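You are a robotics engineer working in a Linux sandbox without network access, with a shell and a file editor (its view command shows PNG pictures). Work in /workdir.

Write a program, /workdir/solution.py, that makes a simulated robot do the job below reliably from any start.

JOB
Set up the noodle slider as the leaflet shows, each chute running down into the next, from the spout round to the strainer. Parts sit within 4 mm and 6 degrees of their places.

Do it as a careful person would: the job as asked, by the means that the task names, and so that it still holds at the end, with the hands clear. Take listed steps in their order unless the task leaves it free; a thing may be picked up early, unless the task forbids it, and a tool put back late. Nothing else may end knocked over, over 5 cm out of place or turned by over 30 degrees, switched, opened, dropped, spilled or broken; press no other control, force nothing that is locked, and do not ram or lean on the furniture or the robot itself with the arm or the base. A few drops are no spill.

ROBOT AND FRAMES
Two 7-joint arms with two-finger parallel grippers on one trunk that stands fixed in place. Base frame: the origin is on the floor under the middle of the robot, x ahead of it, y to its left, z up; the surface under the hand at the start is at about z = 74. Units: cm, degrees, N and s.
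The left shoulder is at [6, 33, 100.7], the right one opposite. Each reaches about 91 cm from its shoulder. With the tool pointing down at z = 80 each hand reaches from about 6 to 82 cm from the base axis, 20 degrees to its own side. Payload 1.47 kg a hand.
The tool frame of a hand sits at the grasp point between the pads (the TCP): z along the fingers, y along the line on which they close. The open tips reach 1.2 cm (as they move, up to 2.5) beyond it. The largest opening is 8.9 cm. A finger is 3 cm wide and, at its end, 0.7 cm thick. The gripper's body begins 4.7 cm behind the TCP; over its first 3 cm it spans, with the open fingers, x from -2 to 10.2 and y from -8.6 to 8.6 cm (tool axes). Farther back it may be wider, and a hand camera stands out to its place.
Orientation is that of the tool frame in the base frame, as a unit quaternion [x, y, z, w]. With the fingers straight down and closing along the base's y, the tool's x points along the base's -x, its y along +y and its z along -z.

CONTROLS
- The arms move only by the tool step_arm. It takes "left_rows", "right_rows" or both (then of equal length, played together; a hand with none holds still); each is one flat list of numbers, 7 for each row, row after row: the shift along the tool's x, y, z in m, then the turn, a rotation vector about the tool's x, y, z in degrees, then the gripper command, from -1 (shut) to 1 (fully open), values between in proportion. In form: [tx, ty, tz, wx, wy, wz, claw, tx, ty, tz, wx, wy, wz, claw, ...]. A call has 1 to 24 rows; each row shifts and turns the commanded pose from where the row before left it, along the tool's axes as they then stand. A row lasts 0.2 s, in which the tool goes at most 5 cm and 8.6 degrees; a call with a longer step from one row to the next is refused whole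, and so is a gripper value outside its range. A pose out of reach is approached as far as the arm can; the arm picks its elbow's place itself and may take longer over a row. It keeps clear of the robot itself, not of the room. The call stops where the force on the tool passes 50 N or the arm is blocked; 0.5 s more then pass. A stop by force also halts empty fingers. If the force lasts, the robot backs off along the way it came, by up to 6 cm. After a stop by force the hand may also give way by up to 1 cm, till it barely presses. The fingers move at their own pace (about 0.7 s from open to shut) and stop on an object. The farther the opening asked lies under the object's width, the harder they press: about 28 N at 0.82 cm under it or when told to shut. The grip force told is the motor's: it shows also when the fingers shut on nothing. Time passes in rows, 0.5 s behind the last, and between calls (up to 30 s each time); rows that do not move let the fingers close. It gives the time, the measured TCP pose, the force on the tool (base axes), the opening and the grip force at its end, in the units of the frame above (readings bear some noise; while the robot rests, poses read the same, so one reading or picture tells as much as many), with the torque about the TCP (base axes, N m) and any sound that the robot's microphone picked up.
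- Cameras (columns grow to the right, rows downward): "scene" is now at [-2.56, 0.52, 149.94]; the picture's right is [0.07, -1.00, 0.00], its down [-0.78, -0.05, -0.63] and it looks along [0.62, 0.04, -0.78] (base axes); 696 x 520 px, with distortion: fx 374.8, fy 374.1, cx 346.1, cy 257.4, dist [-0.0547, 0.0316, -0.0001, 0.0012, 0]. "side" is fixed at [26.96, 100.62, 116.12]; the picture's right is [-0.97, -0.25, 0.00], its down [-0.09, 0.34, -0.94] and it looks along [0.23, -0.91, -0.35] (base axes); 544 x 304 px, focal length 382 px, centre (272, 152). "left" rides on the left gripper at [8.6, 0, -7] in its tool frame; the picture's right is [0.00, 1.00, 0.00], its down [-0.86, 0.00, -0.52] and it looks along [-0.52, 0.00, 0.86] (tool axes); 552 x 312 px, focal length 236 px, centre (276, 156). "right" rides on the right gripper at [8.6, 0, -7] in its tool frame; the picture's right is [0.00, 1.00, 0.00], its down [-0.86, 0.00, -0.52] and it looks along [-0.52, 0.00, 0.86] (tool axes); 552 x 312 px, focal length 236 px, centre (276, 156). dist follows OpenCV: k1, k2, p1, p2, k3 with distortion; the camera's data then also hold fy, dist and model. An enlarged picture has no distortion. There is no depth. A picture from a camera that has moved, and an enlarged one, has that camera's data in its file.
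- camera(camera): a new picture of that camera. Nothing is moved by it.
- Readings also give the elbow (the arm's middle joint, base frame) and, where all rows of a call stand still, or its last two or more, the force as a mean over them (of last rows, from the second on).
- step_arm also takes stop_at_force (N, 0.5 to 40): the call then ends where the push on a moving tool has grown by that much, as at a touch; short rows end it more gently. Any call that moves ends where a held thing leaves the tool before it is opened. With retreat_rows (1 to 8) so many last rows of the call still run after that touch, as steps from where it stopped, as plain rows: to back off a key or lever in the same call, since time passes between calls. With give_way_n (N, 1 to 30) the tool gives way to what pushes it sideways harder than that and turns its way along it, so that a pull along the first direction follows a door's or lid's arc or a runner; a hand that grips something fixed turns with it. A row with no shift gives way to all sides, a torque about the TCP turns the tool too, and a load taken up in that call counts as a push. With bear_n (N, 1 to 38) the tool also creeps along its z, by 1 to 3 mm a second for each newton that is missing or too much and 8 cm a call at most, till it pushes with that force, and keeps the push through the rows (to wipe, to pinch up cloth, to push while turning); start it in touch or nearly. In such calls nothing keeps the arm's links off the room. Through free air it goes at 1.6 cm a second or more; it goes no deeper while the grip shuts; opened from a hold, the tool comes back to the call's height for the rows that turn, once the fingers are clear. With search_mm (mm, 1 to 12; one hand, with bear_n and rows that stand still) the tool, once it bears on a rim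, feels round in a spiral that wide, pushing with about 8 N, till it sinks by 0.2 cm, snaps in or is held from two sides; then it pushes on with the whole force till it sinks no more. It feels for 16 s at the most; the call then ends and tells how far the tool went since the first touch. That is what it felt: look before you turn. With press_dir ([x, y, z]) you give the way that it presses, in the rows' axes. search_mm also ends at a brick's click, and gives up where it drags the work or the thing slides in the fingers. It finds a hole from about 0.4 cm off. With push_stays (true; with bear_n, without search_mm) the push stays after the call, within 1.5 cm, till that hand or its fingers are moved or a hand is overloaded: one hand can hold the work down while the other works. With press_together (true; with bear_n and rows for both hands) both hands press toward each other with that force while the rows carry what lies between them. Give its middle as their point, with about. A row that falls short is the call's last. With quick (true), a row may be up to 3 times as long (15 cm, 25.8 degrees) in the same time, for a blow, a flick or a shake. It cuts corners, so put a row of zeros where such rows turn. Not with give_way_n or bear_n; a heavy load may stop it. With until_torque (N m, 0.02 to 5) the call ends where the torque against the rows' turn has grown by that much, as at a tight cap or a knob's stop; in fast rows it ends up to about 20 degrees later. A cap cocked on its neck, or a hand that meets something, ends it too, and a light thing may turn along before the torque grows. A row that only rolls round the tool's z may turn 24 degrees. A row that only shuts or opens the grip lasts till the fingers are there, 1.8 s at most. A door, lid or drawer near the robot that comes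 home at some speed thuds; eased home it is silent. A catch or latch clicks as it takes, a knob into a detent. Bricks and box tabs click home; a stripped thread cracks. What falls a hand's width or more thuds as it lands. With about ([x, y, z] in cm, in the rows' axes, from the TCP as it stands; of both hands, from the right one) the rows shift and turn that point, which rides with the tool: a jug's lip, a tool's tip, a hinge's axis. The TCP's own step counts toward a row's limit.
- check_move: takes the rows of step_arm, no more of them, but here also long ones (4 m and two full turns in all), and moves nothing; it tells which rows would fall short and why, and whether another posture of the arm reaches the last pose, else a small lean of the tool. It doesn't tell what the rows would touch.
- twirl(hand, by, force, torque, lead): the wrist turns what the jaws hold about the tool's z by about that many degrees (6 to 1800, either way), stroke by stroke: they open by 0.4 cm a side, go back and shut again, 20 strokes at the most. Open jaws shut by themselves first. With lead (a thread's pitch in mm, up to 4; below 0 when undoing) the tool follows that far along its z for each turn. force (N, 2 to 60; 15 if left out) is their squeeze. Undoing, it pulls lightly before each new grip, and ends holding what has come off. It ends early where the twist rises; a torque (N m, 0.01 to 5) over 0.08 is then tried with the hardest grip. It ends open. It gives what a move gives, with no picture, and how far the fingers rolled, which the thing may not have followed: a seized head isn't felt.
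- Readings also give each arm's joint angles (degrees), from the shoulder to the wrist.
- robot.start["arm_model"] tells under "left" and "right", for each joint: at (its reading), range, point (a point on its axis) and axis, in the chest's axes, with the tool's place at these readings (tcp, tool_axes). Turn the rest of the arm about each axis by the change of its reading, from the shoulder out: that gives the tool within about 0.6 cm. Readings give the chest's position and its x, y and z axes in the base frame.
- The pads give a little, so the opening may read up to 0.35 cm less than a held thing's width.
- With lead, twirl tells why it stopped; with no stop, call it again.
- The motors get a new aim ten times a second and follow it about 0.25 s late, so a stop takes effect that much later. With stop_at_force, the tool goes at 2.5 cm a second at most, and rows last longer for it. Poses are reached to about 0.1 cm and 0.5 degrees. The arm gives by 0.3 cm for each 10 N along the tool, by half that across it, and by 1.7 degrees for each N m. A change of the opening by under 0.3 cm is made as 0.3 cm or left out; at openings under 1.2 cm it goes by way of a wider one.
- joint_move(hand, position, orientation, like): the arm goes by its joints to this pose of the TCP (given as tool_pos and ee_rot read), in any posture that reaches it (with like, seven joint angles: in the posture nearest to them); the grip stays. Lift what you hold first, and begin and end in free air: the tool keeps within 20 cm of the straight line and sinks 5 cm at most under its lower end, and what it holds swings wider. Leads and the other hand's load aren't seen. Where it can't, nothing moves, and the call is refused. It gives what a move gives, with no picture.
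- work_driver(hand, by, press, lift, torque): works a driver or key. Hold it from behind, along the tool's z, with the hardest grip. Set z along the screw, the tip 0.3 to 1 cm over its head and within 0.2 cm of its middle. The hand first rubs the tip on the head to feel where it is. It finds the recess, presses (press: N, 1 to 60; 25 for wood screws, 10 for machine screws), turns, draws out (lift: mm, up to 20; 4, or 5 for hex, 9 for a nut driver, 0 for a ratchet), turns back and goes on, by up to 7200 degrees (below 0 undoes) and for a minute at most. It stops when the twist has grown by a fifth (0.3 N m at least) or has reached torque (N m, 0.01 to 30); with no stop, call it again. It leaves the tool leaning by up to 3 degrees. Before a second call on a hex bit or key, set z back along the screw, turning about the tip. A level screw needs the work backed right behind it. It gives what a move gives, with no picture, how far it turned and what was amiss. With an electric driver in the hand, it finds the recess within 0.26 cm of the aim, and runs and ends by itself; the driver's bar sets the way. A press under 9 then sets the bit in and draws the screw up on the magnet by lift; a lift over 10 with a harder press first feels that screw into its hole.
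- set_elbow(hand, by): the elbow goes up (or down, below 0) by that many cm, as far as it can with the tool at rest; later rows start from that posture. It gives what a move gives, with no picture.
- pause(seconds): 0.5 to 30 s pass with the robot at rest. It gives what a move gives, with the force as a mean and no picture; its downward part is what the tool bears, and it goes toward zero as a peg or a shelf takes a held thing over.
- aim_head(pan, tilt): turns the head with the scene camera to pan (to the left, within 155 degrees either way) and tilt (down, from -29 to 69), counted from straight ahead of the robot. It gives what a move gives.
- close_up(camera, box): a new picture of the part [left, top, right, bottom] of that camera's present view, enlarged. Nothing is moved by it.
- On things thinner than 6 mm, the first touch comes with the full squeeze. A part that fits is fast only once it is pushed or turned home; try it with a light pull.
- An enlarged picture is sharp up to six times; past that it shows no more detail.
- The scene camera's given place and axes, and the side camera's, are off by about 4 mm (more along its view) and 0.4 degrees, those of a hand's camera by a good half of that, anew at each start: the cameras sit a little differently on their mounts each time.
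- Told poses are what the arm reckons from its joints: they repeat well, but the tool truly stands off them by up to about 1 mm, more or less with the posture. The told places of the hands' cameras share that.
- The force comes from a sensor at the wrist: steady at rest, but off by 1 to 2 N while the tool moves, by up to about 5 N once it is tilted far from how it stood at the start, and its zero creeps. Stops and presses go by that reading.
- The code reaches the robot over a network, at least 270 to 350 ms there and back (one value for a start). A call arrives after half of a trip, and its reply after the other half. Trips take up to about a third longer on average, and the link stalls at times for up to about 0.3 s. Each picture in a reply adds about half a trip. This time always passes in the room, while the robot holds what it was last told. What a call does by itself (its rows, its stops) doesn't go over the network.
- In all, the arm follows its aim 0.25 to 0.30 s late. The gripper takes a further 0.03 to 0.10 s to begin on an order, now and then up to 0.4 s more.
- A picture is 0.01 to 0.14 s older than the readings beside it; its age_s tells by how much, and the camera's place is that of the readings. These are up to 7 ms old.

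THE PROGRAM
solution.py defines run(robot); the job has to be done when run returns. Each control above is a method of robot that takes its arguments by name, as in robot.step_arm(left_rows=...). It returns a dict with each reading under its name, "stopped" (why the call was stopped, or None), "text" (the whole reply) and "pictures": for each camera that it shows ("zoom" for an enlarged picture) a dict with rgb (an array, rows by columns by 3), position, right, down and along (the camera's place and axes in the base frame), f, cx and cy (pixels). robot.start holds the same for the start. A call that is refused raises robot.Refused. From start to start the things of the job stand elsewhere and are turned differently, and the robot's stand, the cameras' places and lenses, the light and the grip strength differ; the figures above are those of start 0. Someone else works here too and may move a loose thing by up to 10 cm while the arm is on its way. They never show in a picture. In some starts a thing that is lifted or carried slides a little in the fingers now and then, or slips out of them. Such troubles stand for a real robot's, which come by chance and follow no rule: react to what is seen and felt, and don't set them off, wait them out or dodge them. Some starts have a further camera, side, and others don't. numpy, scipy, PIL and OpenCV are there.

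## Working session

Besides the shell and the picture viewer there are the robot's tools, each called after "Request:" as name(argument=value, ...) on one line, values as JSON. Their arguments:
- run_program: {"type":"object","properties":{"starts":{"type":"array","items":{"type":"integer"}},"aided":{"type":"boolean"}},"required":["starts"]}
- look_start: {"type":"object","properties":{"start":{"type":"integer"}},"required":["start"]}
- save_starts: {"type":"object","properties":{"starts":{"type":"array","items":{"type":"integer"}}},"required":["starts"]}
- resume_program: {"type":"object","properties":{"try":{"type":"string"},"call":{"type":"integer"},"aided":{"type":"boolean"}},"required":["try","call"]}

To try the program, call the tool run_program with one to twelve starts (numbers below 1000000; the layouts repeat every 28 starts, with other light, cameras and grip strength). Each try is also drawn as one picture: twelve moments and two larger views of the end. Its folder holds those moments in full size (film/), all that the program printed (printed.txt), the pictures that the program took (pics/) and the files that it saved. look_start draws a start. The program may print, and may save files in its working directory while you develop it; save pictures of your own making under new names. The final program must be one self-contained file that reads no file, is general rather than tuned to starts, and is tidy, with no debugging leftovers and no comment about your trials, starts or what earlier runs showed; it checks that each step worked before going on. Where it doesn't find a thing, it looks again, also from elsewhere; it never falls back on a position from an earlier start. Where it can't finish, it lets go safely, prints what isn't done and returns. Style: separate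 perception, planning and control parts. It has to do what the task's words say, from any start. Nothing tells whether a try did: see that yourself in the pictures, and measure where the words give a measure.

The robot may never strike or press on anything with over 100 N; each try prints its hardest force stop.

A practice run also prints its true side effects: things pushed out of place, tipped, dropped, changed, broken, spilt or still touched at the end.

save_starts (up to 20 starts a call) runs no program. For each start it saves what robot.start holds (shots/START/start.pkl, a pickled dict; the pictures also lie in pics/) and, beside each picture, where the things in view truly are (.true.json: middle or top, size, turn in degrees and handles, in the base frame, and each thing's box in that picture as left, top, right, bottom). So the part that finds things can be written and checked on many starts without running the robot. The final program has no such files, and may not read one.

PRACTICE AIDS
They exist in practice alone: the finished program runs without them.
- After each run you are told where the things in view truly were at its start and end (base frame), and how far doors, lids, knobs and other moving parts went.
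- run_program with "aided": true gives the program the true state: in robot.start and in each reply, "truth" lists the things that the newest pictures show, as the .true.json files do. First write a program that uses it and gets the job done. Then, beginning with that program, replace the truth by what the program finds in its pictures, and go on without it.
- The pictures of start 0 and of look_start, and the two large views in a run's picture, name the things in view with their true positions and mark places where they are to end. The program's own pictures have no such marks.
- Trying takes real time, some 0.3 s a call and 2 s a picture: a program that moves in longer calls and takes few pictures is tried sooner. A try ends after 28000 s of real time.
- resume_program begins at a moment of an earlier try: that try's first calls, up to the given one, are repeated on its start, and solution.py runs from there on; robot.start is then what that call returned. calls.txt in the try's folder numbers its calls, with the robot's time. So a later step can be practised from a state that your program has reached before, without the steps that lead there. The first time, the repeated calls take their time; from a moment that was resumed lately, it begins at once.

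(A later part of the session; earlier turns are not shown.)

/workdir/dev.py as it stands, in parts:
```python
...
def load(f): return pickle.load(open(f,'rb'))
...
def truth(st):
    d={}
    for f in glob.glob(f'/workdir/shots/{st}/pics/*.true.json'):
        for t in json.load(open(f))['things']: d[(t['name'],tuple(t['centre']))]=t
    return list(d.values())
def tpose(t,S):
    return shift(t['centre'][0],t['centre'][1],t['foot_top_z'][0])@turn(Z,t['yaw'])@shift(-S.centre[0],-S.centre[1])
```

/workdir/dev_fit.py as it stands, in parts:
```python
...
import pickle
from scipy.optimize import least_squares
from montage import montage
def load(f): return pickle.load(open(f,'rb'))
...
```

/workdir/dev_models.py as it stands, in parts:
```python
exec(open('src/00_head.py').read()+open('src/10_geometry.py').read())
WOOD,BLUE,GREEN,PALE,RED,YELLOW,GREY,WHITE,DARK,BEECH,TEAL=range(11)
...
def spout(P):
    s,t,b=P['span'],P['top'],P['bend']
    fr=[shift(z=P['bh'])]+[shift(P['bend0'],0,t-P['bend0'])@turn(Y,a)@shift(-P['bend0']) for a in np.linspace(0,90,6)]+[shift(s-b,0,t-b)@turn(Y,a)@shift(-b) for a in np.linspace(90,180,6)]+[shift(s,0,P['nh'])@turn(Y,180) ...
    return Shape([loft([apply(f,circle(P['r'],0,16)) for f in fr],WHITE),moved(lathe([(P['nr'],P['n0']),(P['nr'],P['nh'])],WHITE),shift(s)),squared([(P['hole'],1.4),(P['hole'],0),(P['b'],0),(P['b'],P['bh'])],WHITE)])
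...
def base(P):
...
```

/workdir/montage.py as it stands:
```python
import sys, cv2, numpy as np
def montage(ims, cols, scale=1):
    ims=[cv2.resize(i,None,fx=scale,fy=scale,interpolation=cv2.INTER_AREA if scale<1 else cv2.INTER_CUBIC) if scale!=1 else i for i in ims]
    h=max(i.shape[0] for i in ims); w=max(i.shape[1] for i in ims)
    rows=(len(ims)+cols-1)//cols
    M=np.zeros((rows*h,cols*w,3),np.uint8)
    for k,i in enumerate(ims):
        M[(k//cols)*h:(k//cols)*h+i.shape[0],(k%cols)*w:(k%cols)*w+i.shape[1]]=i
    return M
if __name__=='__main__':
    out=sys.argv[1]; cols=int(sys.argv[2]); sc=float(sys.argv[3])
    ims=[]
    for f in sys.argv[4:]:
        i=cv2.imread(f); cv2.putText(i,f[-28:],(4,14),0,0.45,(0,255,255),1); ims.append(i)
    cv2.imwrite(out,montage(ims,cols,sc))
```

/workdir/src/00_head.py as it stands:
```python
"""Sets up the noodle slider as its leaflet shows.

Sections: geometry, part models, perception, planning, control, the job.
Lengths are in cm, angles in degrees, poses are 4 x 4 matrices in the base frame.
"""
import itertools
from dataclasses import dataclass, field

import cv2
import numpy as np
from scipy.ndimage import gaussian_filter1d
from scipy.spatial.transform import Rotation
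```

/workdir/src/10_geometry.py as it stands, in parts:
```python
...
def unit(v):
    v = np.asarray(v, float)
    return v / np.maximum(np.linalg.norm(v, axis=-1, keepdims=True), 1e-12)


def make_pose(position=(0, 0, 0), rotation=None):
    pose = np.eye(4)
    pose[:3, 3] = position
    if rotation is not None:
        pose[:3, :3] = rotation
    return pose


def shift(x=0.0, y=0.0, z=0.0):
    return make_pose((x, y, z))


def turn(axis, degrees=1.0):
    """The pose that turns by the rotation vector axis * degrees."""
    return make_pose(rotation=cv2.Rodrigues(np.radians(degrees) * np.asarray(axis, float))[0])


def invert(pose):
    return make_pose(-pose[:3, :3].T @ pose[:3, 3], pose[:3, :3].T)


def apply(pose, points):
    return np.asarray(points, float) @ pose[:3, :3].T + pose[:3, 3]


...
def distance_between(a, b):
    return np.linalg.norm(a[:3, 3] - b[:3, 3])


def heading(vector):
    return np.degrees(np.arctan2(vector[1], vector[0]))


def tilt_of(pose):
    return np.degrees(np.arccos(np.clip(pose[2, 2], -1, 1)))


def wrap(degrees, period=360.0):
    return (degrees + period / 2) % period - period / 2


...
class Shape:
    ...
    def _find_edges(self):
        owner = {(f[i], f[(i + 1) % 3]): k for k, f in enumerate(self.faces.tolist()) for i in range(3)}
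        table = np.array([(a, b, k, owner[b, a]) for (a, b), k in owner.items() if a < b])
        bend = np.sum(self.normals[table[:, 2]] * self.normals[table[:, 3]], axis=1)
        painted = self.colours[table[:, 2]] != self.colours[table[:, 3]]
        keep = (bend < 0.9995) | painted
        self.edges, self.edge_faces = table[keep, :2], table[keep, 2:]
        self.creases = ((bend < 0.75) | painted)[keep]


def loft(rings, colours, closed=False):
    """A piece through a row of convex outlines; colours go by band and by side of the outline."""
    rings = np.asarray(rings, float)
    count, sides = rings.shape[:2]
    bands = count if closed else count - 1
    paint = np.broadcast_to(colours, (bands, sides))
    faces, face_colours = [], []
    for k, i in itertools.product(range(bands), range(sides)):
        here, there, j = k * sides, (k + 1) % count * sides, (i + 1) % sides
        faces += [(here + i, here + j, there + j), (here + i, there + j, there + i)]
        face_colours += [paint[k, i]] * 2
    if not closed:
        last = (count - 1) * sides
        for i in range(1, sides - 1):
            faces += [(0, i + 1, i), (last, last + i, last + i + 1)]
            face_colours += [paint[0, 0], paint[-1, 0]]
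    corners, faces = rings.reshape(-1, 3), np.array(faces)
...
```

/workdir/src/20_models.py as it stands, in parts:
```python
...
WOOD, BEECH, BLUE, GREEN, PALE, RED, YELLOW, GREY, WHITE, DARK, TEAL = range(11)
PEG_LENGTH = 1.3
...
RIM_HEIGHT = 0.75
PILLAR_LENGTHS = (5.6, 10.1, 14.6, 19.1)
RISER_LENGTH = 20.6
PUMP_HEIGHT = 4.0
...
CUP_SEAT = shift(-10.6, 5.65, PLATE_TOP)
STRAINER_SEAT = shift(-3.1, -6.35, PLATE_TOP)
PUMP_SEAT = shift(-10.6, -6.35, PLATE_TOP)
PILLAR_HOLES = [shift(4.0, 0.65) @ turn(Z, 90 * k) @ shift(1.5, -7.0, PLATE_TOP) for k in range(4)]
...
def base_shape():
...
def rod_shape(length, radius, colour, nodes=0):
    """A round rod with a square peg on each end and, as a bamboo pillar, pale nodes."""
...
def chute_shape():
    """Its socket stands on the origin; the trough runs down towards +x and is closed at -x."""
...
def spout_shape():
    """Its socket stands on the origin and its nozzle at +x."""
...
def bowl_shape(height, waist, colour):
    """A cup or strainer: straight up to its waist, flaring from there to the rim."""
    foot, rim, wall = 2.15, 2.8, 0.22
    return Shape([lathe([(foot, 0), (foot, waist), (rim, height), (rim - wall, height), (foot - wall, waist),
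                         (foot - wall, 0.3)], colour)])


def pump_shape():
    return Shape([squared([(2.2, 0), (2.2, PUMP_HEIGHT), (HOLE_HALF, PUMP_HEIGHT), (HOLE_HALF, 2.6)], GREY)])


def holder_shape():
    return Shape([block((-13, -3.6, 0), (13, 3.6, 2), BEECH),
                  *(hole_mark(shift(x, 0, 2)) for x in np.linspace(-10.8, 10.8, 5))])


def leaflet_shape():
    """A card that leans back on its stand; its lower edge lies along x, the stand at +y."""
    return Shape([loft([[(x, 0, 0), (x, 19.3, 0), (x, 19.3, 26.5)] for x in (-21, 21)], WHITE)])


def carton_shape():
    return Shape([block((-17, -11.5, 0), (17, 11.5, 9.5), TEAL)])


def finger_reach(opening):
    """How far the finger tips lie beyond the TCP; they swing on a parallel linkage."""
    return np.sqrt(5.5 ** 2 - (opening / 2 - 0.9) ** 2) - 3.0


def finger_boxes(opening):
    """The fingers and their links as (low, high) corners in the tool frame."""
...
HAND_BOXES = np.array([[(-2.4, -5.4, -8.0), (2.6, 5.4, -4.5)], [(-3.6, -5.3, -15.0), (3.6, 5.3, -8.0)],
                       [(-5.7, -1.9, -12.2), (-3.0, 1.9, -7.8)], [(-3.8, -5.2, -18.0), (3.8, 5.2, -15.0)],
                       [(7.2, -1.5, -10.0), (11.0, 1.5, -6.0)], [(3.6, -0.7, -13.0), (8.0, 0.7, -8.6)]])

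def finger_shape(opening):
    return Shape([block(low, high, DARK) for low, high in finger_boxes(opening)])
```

View /workdir/runs/007_start0/film.png

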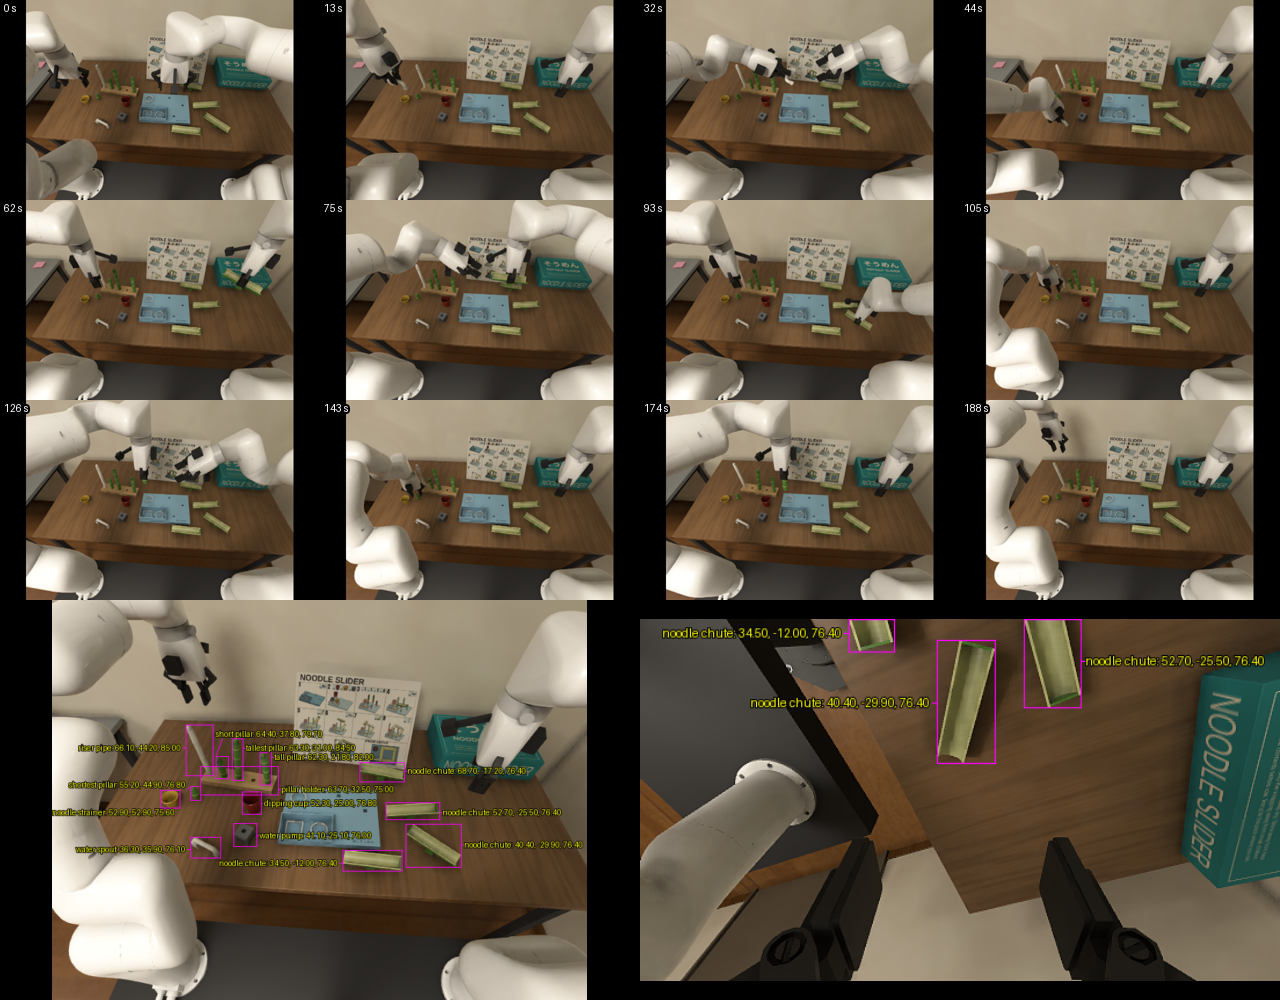

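```bash
cd /workdir && python - <<'EOF'
import re
s=open('src/00_head.py').read()
s=s.replace("from dataclasses import dataclass, field\n","from dataclasses import dataclass, field\nfrom functools import cache, cached_property\n").replace("from scipy.spatial","from scipy.optimize import least_squares\nfrom scipy.spatial")
open('src/00_head.py','w').write(s)
s=open('src/10_geometry.py').read()
s=s.replace('''        self.creases = ((bend < 0.75) | painted)[keep]
''','''        self.creases = ((bend < 0.75) | painted)[keep]

    @cached_property
    def cloud(self):
        """Points all over the surface, closer together on small shapes."""
        spacing = np.clip(self.radius / 22, 0.45, 1.5)
        points = []
        for triangle in self.corners[self.faces]:
            count = int(np.ptp(triangle, axis=0).max() / spacing * 1.5) + 1
            a, b = np.nonzero(np.add.outer(np.arange(count + 1), np.arange(count + 1)) <= count)
            points.append(np.column_stack([a, b, count - a - b]) / count @ triangle)
        points = np.vstack(points)
        points = points[np.argsort(-points[:, 2], kind="stable")]
        return points[np.unique(np.round(points / spacing), axis=0, return_index=True)[1]]

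    @cached_property
    def boxes(self):
        return np.array([(hull.min(0), hull.max(0)) for hull in self.hulls])
''')
open('src/10_geometry.py','w').write(s)
EOF
cat > src/25_parts.py <<'EOF'


DOWN = make_pose(rotation=np.diag([-1.0, 1.0, -1.0]))
LEANS = (0, 12, -12, 24, -24, 36, -36, 48, -48)


@dataclass
class Grasp:
    pose: np.ndarray      # the tool in the part's frame
    width: float          # of the part between the pads
    cost: float

    @property
    def opening(self):
        return min(self.width + 2.4, 8.8)


def grasps_at(point, width, depth, headings, leans=LEANS):
    """Grasps from above whose finger tips pass the point by depth, leaning about the closing line."""
    back = shift(z=depth - finger_reach(width))
    return [Grasp(shift(*point) @ turn(Z, yaw) @ turn(Y, lean) @ DOWN @ back, width, abs(lean) / 24)
            for yaw in headings for lean in leans]


@dataclass
class Kind:
    shape: Shape
    turns: int = 1                                    # how often it repeats in a turn about its z
    lookalikes: tuple = (0,)                          # turns about its middle that look much the same
    grasps: list = field(default_factory=list)
    marks: list = field(default_factory=list)         # (point, radius): where its pose shows best
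    entry: float = PEG_LENGTH                         # how deep it goes into its seat

    def symmetries(self):
        return [turn(Z, 360 * k / self.turns) for k in range(self.turns)]


def rod_kind(length, radius, colour, nodes=0):
    hold = min(1.3, (length - 2 * PEG_LENGTH) / 3)
    grasps = grasps_at((0, 0, length - PEG_LENGTH - hold), 2 * radius, hold, range(0, 360, 15))
    marks = [((0, 0, length - 1.5), 2.6), ((0, 0, 1.5), 2.6)] if length > 7 else [((0, 0, length / 2), 3.6)]
    return Kind(rod_shape(length, radius, colour, nodes), 4, (0, 30, 60), grasps, marks)


def bowl_kind(height, waist, colour, hold):
    grasps = grasps_at((0, 0, height), 5.5, hold, range(0, 360, 15))
    return Kind(bowl_shape(height, waist, colour), 24, (0,), grasps, [((0, 0, height / 2), 4.6)], RIM_HEIGHT)


BASE = Kind(base_shape(), 1, (0, 180))
HOLDER = Kind(holder_shape(), 2)
LEAFLET = Kind(leaflet_shape())
CARTON = Kind(carton_shape(), 2)
PILLARS = [rod_kind(length, 1.1, GREEN, k + 1) for k, length in enumerate(PILLAR_LENGTHS)]
RISER = rod_kind(RISER_LENGTH, 0.95, WHITE)
CUP = bowl_kind(5.5, 1.0, RED, 1.6)
STRAINER = bowl_kind(3.2, 1.2, YELLOW, 0.75)
PUMP = Kind(pump_shape(), 4, (0,), grasps_at((0, 0, PUMP_HEIGHT - 0.8), 4.4, 0.6, range(0, 360, 90)),
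            [((0, 0, 2.5), 4.4)], RIM_HEIGHT)
CHUTE = Kind(chute_shape(), 1, (0, 180), grasps_at((0, 0, 3.87), 4.2, 1.6, (0, 180)),
             [((-4.2, 0, 3.8), 4.6), ((4.2, 0, 2.8), 4.6)])
SPOUT = Kind(spout_shape(), 1, (0, 180), grasps_at((0, 0, 1.7), 2.22, 0.9, (0, 180)) +
             grasps_at((0, 0, 2.2), 2.22, 0.5, (0, 180), (24, -24, 36, -36)), [((0.6, 0, 2), 3.2), ((6.6, 0, 2), 3.2)])


@dataclass(eq=False)
class Thing:
    name: str
    kind: Kind
    pose: np.ndarray = None
    step: "Step" = None           # the step by which it is mounted

    @property
    def body(self):
        return self.kind.shape, self.pose

    @property
    def centre(self):
        return apply(self.pose, self.kind.shape.centre)


@dataclass(eq=False)
class Step:
    name: str
    kind: Kind
    seat: np.ndarray              # the part's place on its carrier
    carrier: "Step" = None        # None stands for the base

    @property
    def place(self):
        """The part's place on the base."""
        return self.seat if self.carrier is None else self.carrier.place @ self.seat


def leaflet_steps():
    """Cup, strainer and pump, the pillars, the chutes from the lowest up, the riser, the spout."""
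    sunk = shift(z=-PEG_LENGTH)
    pump = Step("pump", PUMP, PUMP_SEAT)
    pillars = [Step(f"{size} pillar", kind, hole @ sunk)
               for size, kind, hole in zip(("shortest", "short", "tall", "tallest"), PILLARS, PILLAR_HOLES)]
    chutes = [Step(f"chute on the {pillar.name}", CHUTE, shift(z=length) @ sunk @ turn(Z, 180), pillar)
              for pillar, length in zip(pillars, PILLAR_LENGTHS)]
    riser = Step("riser pipe", RISER, shift(z=PUMP_HEIGHT) @ sunk, pump)
    return [Step("dipping cup", CUP, CUP_SEAT), Step("strainer", STRAINER, STRAINER_SEAT), pump,
            pillars[0], *pillars[:0:-1], *chutes, riser, Step("spout", SPOUT, shift(z=RISER_LENGTH) @ sunk, riser)]
EOF
cat > src/40_planning.py <<'EOF'


# ------------------------------------------------------------------ planning

SHOULDERS = {"left": np.array([6.0, 33.0, 100.7]), "right": np.array([6.0, -33.0, 100.7])}
UPPER_ARM, FOREARM = np.array([5.25, 29.3]), np.array([-7.75, 34.25])     # across and along each link
WRIST_OFFSET, TOOL_LENGTH = 7.6, 24.68
HOVER = 7.0
FAR = 3.0


@dataclass
class Postures:
    joints: np.ndarray
    links: np.ndarray         # the elbow, the wrist and the back of the hand
    strain: np.ndarray        # 0 where the arm is at ease, over 1 where it can't hold the pose


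def postures(side, tools):
    """The arm's postures, elbow up, for an array of tool poses."""
    tools = np.reshape(tools, (-1, 4, 4))
    along = tools[:, :3, 2]
    back = tools[:, :3, 3] - TOOL_LENGTH * along - SHOULDERS[side]
    (upper, fore), (kink1, kink2) = np.hypot(*np.transpose([UPPER_ARM, FOREARM])), np.arctan2(*np.transpose([UPPER_ARM, FOREARM]))
    forearm = unit(back * (1, 1, 0))
    for _ in range(10):
        wrist = back + WRIST_OFFSET * unit(np.sum(forearm * along, 1, keepdims=True) * along - forearm)
        span, outward = np.linalg.norm(wrist, axis=1), unit(wrist * (1, 1, 0))
        bend = np.arccos(np.clip((span ** 2 - upper ** 2 - fore ** 2) / (2 * upper * fore), -1, 1))
        lift = np.arccos(wrist[:, 2] / span) - np.arctan2(fore * np.sin(bend), upper + fore * np.cos(bend))
        pitch = (lift + bend - kink2)[:, None]
        forearm = np.sin(pitch) * outward + np.cos(pitch) * Z
    sideways = np.cross(Z, outward)
    hand = np.stack([np.cross(sideways, forearm), sideways, forearm], 1) @ (tools[:, :3, :3] * (-1, -1, 1))
    mirror = -1 if side == "left" else 1
    joints = np.degrees(np.column_stack([
        mirror * np.arctan2(wrist[:, 1], wrist[:, 0]), lift - kink1, 0 * lift, bend + kink1 - kink2,
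        mirror * np.arctan2(hand[:, 1, 2], hand[:, 0, 2]), np.arccos(np.clip(hand[:, 2, 2], -1, 1)),
        mirror * np.arctan2(hand[:, 2, 1], -hand[:, 2, 0])]))
    elbow = upper * (np.sin(lift)[:, None] * outward + np.cos(lift)[:, None] * Z)
    strain = np.max([0 * span, (span - (upper + fore - 6)) / 4.5, (joints[:, 3] - 155) / 18, (35 - joints[:, 5]) / 23,
                     (np.abs(joints[:, 4]) - 45) / 35, (np.abs(joints[:, 6]) - 105) / 45], axis=0)
    return Postures(joints, np.stack([elbow, wrist, back], 1) + SHOULDERS[side], strain)


def poses_between(side, start, goal, shares):
    """Tool poses on the straight way; the hand rolls the way round that the wrist allows."""
    yaws, swings = [], []
    for pose in (start, goal):
        axis = np.cross(-Z, pose[:3, 2])
        swings.append(unit(axis) * (180 - tilt_of(pose)))
        azimuth = heading(pose[:3, 3] - SHOULDERS[side])
        yaws.append(azimuth + wrap(heading((turn(-swings[-1]) @ pose)[:, 0]) - azimuth))
    shares = np.asarray(shares, float)[:, None]
    swing = Rotation.from_rotvec(swings[0] + shares * (swings[1] - swings[0]), degrees=True)
    roll = Rotation.from_rotvec((180 + yaws[0] + shares * (yaws[1] - yaws[0])) * Z, degrees=True)
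    poses = np.tile(np.eye(4), (len(shares), 1, 1))
    poses[:, :3, :3] = (swing * roll).as_matrix() @ DOWN[:3, :3]
    poses[:, :3, 3] = start[:3, 3] + shares * (goal[:3, 3] - start[:3, 3])
    return poses


def sweep_between(side, start, goal):
    """How far the tool goes and turns on the straight way."""
    poses = poses_between(side, start, goal, np.linspace(0, 1, 5))
    return distance_between(start, goal), 4 * max(map(angle_between, poses, poses[1:]))


class Load:
    """The hand at some opening, with the shape that it may hold and that shape's pose in the tool frame."""

    def __init__(self, opening, shape=None, pose=None):
        self.boxes = np.concatenate([finger_boxes(opening), HAND_BOXES])
        self.shape, self.pose = shape, pose


class Obstacles:
    def __init__(self, things, table):
        self.points = np.vstack([apply(t.pose, t.kind.shape.cloud) for t in things]).astype(np.float32)
        self.table = table

    def box_gap(self, frame, boxes):
        local = (self.points - frame[:3, 3].astype(np.float32)) @ frame[:3, :3].astype(np.float32)
        for axis in (2, 1, 0):
            local = local[(local[:, axis] > boxes[:, 0, axis].min() - FAR) & (local[:, axis] < boxes[:, 1, axis].max() + FAR)]
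        outside = np.maximum(np.maximum(boxes[:, 0] - local[:, None], local[:, None] - boxes[:, 1]), 0)
        lowest = frame[2, 3] + (boxes * frame[2, :3]).min(1).sum(1).min()
        return min(lowest - self.table, np.sqrt((outside ** 2).sum(2).min(initial=FAR ** 2)))

    def link_gap(self, start, end, radius):
        lowest = min(start[2], end[2]) - radius
        points = self.points[self.points[:, 2] > lowest - FAR] - start
        share = np.clip(points @ (end - start) / np.sum((end - start) ** 2), 0, 1)
        nearest = np.linalg.norm(points - share[:, None] * (end - start), axis=1).min(initial=FAR + radius)
        return min(lowest - self.table, nearest - radius)

    def gap(self, tool, links, load):
        """The clearance of arm, hand and load, up to FAR."""
        elbow, wrist, back = links
        gaps = [self.box_gap(tool, load.boxes), self.link_gap(elbow, wrist, 7.0), self.link_gap(wrist, back, 5.5),
                self.link_gap(back, apply(tool, (0, 0, -19)), 5.0)]
        if load.shape is not None:
            gaps.append(self.box_gap(tool @ load.pose, load.shape.boxes))
        return min(gaps)

    def least_gap(self, side, tools, load):
        return min(self.gap(tool, links, load) for tool, links in zip(tools, postures(side, tools).links))


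def plan_route(side, start, goal, load, obstacles):
    """The shortest of the clear ways that rise, pass at most one via point and come down; None if none is."""
    ends = [(pose, obstacles.least_gap(side, [pose], load)) for pose in (start, goal)]
    most_strain = max(1.0, postures(side, [start, goal]).strain.max() + 0.05)
    rises = (0, 3, 6, 10, 15, 21, 28)
    nodes = [shift(z=rise) @ pose for pose in (start, goal) for rise in rises]
    middle = poses_between(side, start, goal, [0.5])[0]
    for x, y, z in itertools.product((32, 42, 52, 62), (-20, -10, 0, 10, 20), (14, 22, 30, 38, 46)):
        nodes.append(make_pose((x, middle[1, 3] + y, obstacles.table + z), middle[:3, :3]))

    @cache
    def clear(a, b):
        length, angle = sweep_between(side, nodes[a], nodes[b])
        tools = poses_between(side, nodes[a], nodes[b], np.linspace(0, 1, int(length / 1.5 + angle / 6) + 2))
        posture = postures(side, tools)
        if posture.strain.max() > most_strain:
            return False
        for k in sorted(range(len(tools)), key=lambda k: (k % 4, -k)):
            needed = min(2.2, *(gap - 0.15 + 0.12 * max(distance_between(tools[k], end) - 2, 0) for end, gap in ends))
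            if obstacles.gap(tools[k], posture.links[k], load) < needed:
                return False
        return True

    count, places = len(rises), np.array(nodes)[:, :3, 3]
    lengths = np.linalg.norm(places[:, None] - places, axis=2)
    vias = [[]] + [[k] for k in range(2 * count, len(nodes)) if postures(side, nodes[k]).strain[0] < 1]
    routes = [list(dict.fromkeys([0, up, *via, count + down, count]))
              for up in range(count) for down in range(count) for via in vias]
    for route in sorted(routes, key=lambda r: lengths[r[:-1], r[1:]].sum() + 3 * len(r) + 12 * (max(r) >= 2 * count)):
        legs = list(zip(route, route[1:]))
        if all(clear(*leg) for leg in [legs[0], legs[-1]] + legs[1:-1]):
            return [nodes[k] for k in route[1:]]
    return None


@dataclass
class Transfer:
    side: str
    thing: Thing
    grasp: Grasp
    goal: np.ndarray
    cost: float


def straight_in(tool):
    """Tool poses on the way from the hover to a grasp."""
    return [tool @ shift(z=-back) for back in (0, 1.5, 3, 5, HOVER)]


def plan_transfers(thing, goals, obstacles, sides=tuple(SHOULDERS)):
    """Ways to take the thing and set it down at one of the goals, best first."""
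    grasps, rise = thing.kind.grasps, shift(z=thing.kind.entry + 2.5)
    holds, costs = np.array([g.pose for g in grasps]), np.array([g.cost for g in grasps])

    def strains(side, pose):
        tools = pose @ holds
        return np.max([postures(side, t).strain for t in (tools, tools @ shift(z=-HOVER), rise @ tools)], axis=0)

    options = []
    for side in sides:
        taking = strains(side, thing.pose)
        for number, goal in enumerate(goals):
            setting = strains(side, goal)
            swing = abs(wrap(heading(goal[:, 0]) - heading(thing.pose[:, 0]))) / 400
            options += [(costs[k] + 2 * taking[k] ** 2 + 2 * setting[k] ** 2 + swing, side, k, number)
                        for k in np.nonzero(np.maximum(taking, setting) < 1)[0]]

    @cache
    def room(side, k, number):
        pose, opening = (thing.pose, grasps[k].opening) if number is None else (goals[number], grasps[k].width + 0.4)
        tool = pose @ holds[k]
        return min(obstacles.least_gap(side, straight_in(tool), Load(opening)),
                   obstacles.least_gap(side, [tool, rise @ tool], Load(grasps[k].width)))

    found = []
    for cost, side, k, number in sorted(options):
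        if len(found) > 3 and cost > sorted(t.cost for t in found)[3]:
            break
        if room(side, k, None) > 0.35 and room(side, k, number) > 0.05:
            cost += sum(2.5 * max(1 - gap / 1.8, 0) for gap in (room(side, k, None), room(side, k, number)))
            found.append(Transfer(side, thing, grasps[k], goals[number], cost))
    return sorted(found, key=lambda transfer: transfer.cost)
EOF
sed -i 's/^def finger_shape/@cache\ndef finger_shape/' src/20_models.py
cat >> dev.py <<'EOF'
KINDS={'shortest pillar':PILLARS[0],'short pillar':PILLARS[1],'tall pillar':PILLARS[2],'tallest pillar':PILLARS[3],'noodle chute':CHUTE,'water pump':PUMP,'noodle strainer':STRAINER,'dipping cup':CUP,'riser pipe':RISER,'water spout':SPOUT,'slider base':BASE,'pillar holder':HOLDER,'slider leaflet':LEAFLET}
def true_things(st): return [Thing(t['name'],KINDS[t['name']],tpose(t,KINDS[t['name']].shape)) for t in truth(st)]
EOF
cat > t5.py <<'EOF'
from dev import *
import sys
for st in map(int,sys.argv[1:]):
    things=true_things(st); base=[t for t in things if t.kind is BASE][0]
    cur={s:shift(30,y,112)@turn(Z,180)@DOWN for s,y in(('left',52),('right',-52))}
    print('start',st,[k for k in KINDS if not any(t.name==k for t in things)])
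    for step in leaflet_steps():
        t0=time.time(); opts=[]
        cands=[t for t in things if t.kind is step.kind and t.step is None]
        if not cands: continue
        for t in cands:
            ob=Obstacles([o for o in things if o is not t],74)
            opts+=plan_transfers(t,[base.pose@step.place@s for s in step.kind.symmetries()],ob)
        t1=time.time()
        if not opts: print('  ',step.name,'NO PLAN'); t.pose=base.pose@step.place; t.step=step; continue
        p=min(opts,key=lambda o:o.cost); t=p.thing; g=p.grasp
        pick=t.pose@g.pose; put=p.goal@g.pose; up=shift(z=t.kind.entry+2.5)
        r1=plan_route(p.side,cur[p.side],pick@shift(z=-HOVER),Load(g.opening),Obstacles(things,74))
        ob=Obstacles([o for o in things if o is not t],74)
        r2=plan_route(p.side,up@pick,up@put,Load(g.width,t.kind.shape,invert(g.pose)),ob)
        P=postures(p.side,[pick,put])
        print('   %-12s %s cost %.1f lean %2.0f strain %s J7 %s gaps %.1f %.1f routes %s %s t %.1f %.1f'%(step.name[-12:],p.side[0],p.cost,180-tilt_of(pick),P.strain,P.joints[:,6].round(),ob.least_gap(p.side,straight_in(pick),Load(g.opening)),ob.least_gap(p.side,straight_in(put),Load(g.width+.4)),r1 and len(r1),r2 and len(r2),t1-t0,time.time()-t1))
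        t.pose=p.goal; t.step=step; cur[p.side]=put@shift(z=-HOVER)
EOF
python t5.py 0 12
```

```text
start 0 ['slider leaflet']
   dipping cup  l cost 0.0 lean  0 strain [0. 0.] J7 [-74. -66.] gaps 2.9 3.0 routes 1 2 t 0.6 0.2
   strainer     l cost 2.2 lean  0 strain [0. 0.] J7 [22. 83.] gaps 2.6 0.2 routes 3 2 t 9.5 0.3
   pump         l cost 2.1 lean  0 strain [0.28 0.  ] J7 [-7. 31.] gaps 3.0 0.4 routes 1 2 t 0.6 0.2
   rtest pillar l cost 1.1 lean  0 strain [0. 0.] J7 [ 2. 45.] gaps 1.9 1.0 routes 2 3 t 1.3 1.0
   llest pillar l cost 0.0 lean  0 strain [0. 0.] J7 [-97. -55.] gaps 3.0 3.0 routes 1 2 t 0.1 0.2
   tall pillar  l cost 0.0 lean  0 strain [0. 0.] J7 [-101.  -71.] gaps 3.0 3.0 routes 1 2 t 0.1 0.2
   short pillar l cost 1.2 lean 24 strain [0. 0.] J7 [-63. -93.] gaps 2.6 3.0 routes 1 2 t 0.4 0.4
   rtest pillar r cost 0.0 lean  0 strain [0.01 0.  ] J7 [-84. -54.] gaps 1.8 2.1 routes 1 3 t 0.4 0.3
   short pillar r cost 0.2 lean  0 strain [0. 0.] J7 [-71.  25.] gaps 2.7 2.1 routes 2 2 t 0.2 0.2
    tall pillar r cost 0.3 lean  0 strain [0.33 0.  ] J7 [-52. -60.] gaps 2.7 2.1 routes 1 2 t 0.2 0.2
   llest pillar l cost 3.0 lean 24 strain [0.   0.44] J7 [ -27. -125.] gaps 0.9 1.9 routes 2 2 t 0.1 0.2
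   riser pipe   l cost 0.0 lean  0 strain [0. 0.] J7 [-93. -44.] gaps 3.0 3.0 routes 1 2 t 0.1 0.2
   spout        l cost 3.7 lean 24 strain [0. 0.] J7 [28. 98.] gaps 1.3 0.8 routes 2 3 t 0.1 0.3
start 12 ['slider leaflet']
   dipping cup  l cost 0.0 lean  0 strain [0. 0.] J7 [48. 76.] gaps 3.0 2.4 routes 3 3 t 0.2 0.4
   strainer     l cost 2.2 lean  0 strain [0. 0.] J7 [73. 88.] gaps 1.9 0.2 routes 2 3 t 14.7 0.2
   pump         r cost 2.0 lean  0 strain [0.08 0.  ] J7 [75. 38.] gaps 3.0 0.4 routes 1 2 t 0.7 0.2
   rtest pillar l cost 1.4 lean  0 strain [0.3 0. ] J7 [39. 48.] gaps 2.5 1.0 routes 1 2 t 1.1 0.2
   llest pillar l cost 0.1 lean  0 strain [0. 0.] J7 [-99. -65.] gaps 3.0 3.0 routes 1 2 t 0.1 0.3
   tall pillar  r cost 0.5 lean 12 strain [0. 0.] J7 [-52. -82.] gaps 3.0 3.0 routes 2 3 t 0.1 0.2
   short pillar l cost 1.6 lean 24 strain [0.   0.39] J7 [ -63. -115.] gaps 2.8 3.0 routes 1 3 t 0.2 0.9
   rtest pillar r cost 0.4 lean  0 strain [0. 0.] J7 [ 61. -68.] gaps 2.7 2.1 routes 1 2 t 0.2 0.4
   short pillar r cost 0.2 lean  0 strain [0. 0.] J7 [-90.  13.] gaps 2.7 2.1 routes 2 2 t 0.1 0.2
    tall pillar r cost 0.3 lean  0 strain [0.31 0.11] J7 [ 45. 110.] gaps 2.7 2.1 routes 1 2 t 0.1 0.3
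   llest pillar r cost 0.4 lean  0 strain [0.31 0.  ] J7 [106.  28.] gaps 1.8 2.1 routes 2 3 t 0.1 0.2
   riser pipe   l cost 0.0 lean  0 strain [0. 0.] J7 [-95. -53.] gaps 3.0 3.0 routes 3 2 t 0.1 0.5
   spout        l cost 3.4 lean  0 strain [0. 0.] J7 [ -8. -53.] gaps 1.0 0.7 routes 1 3 t 0.0 0.2
```

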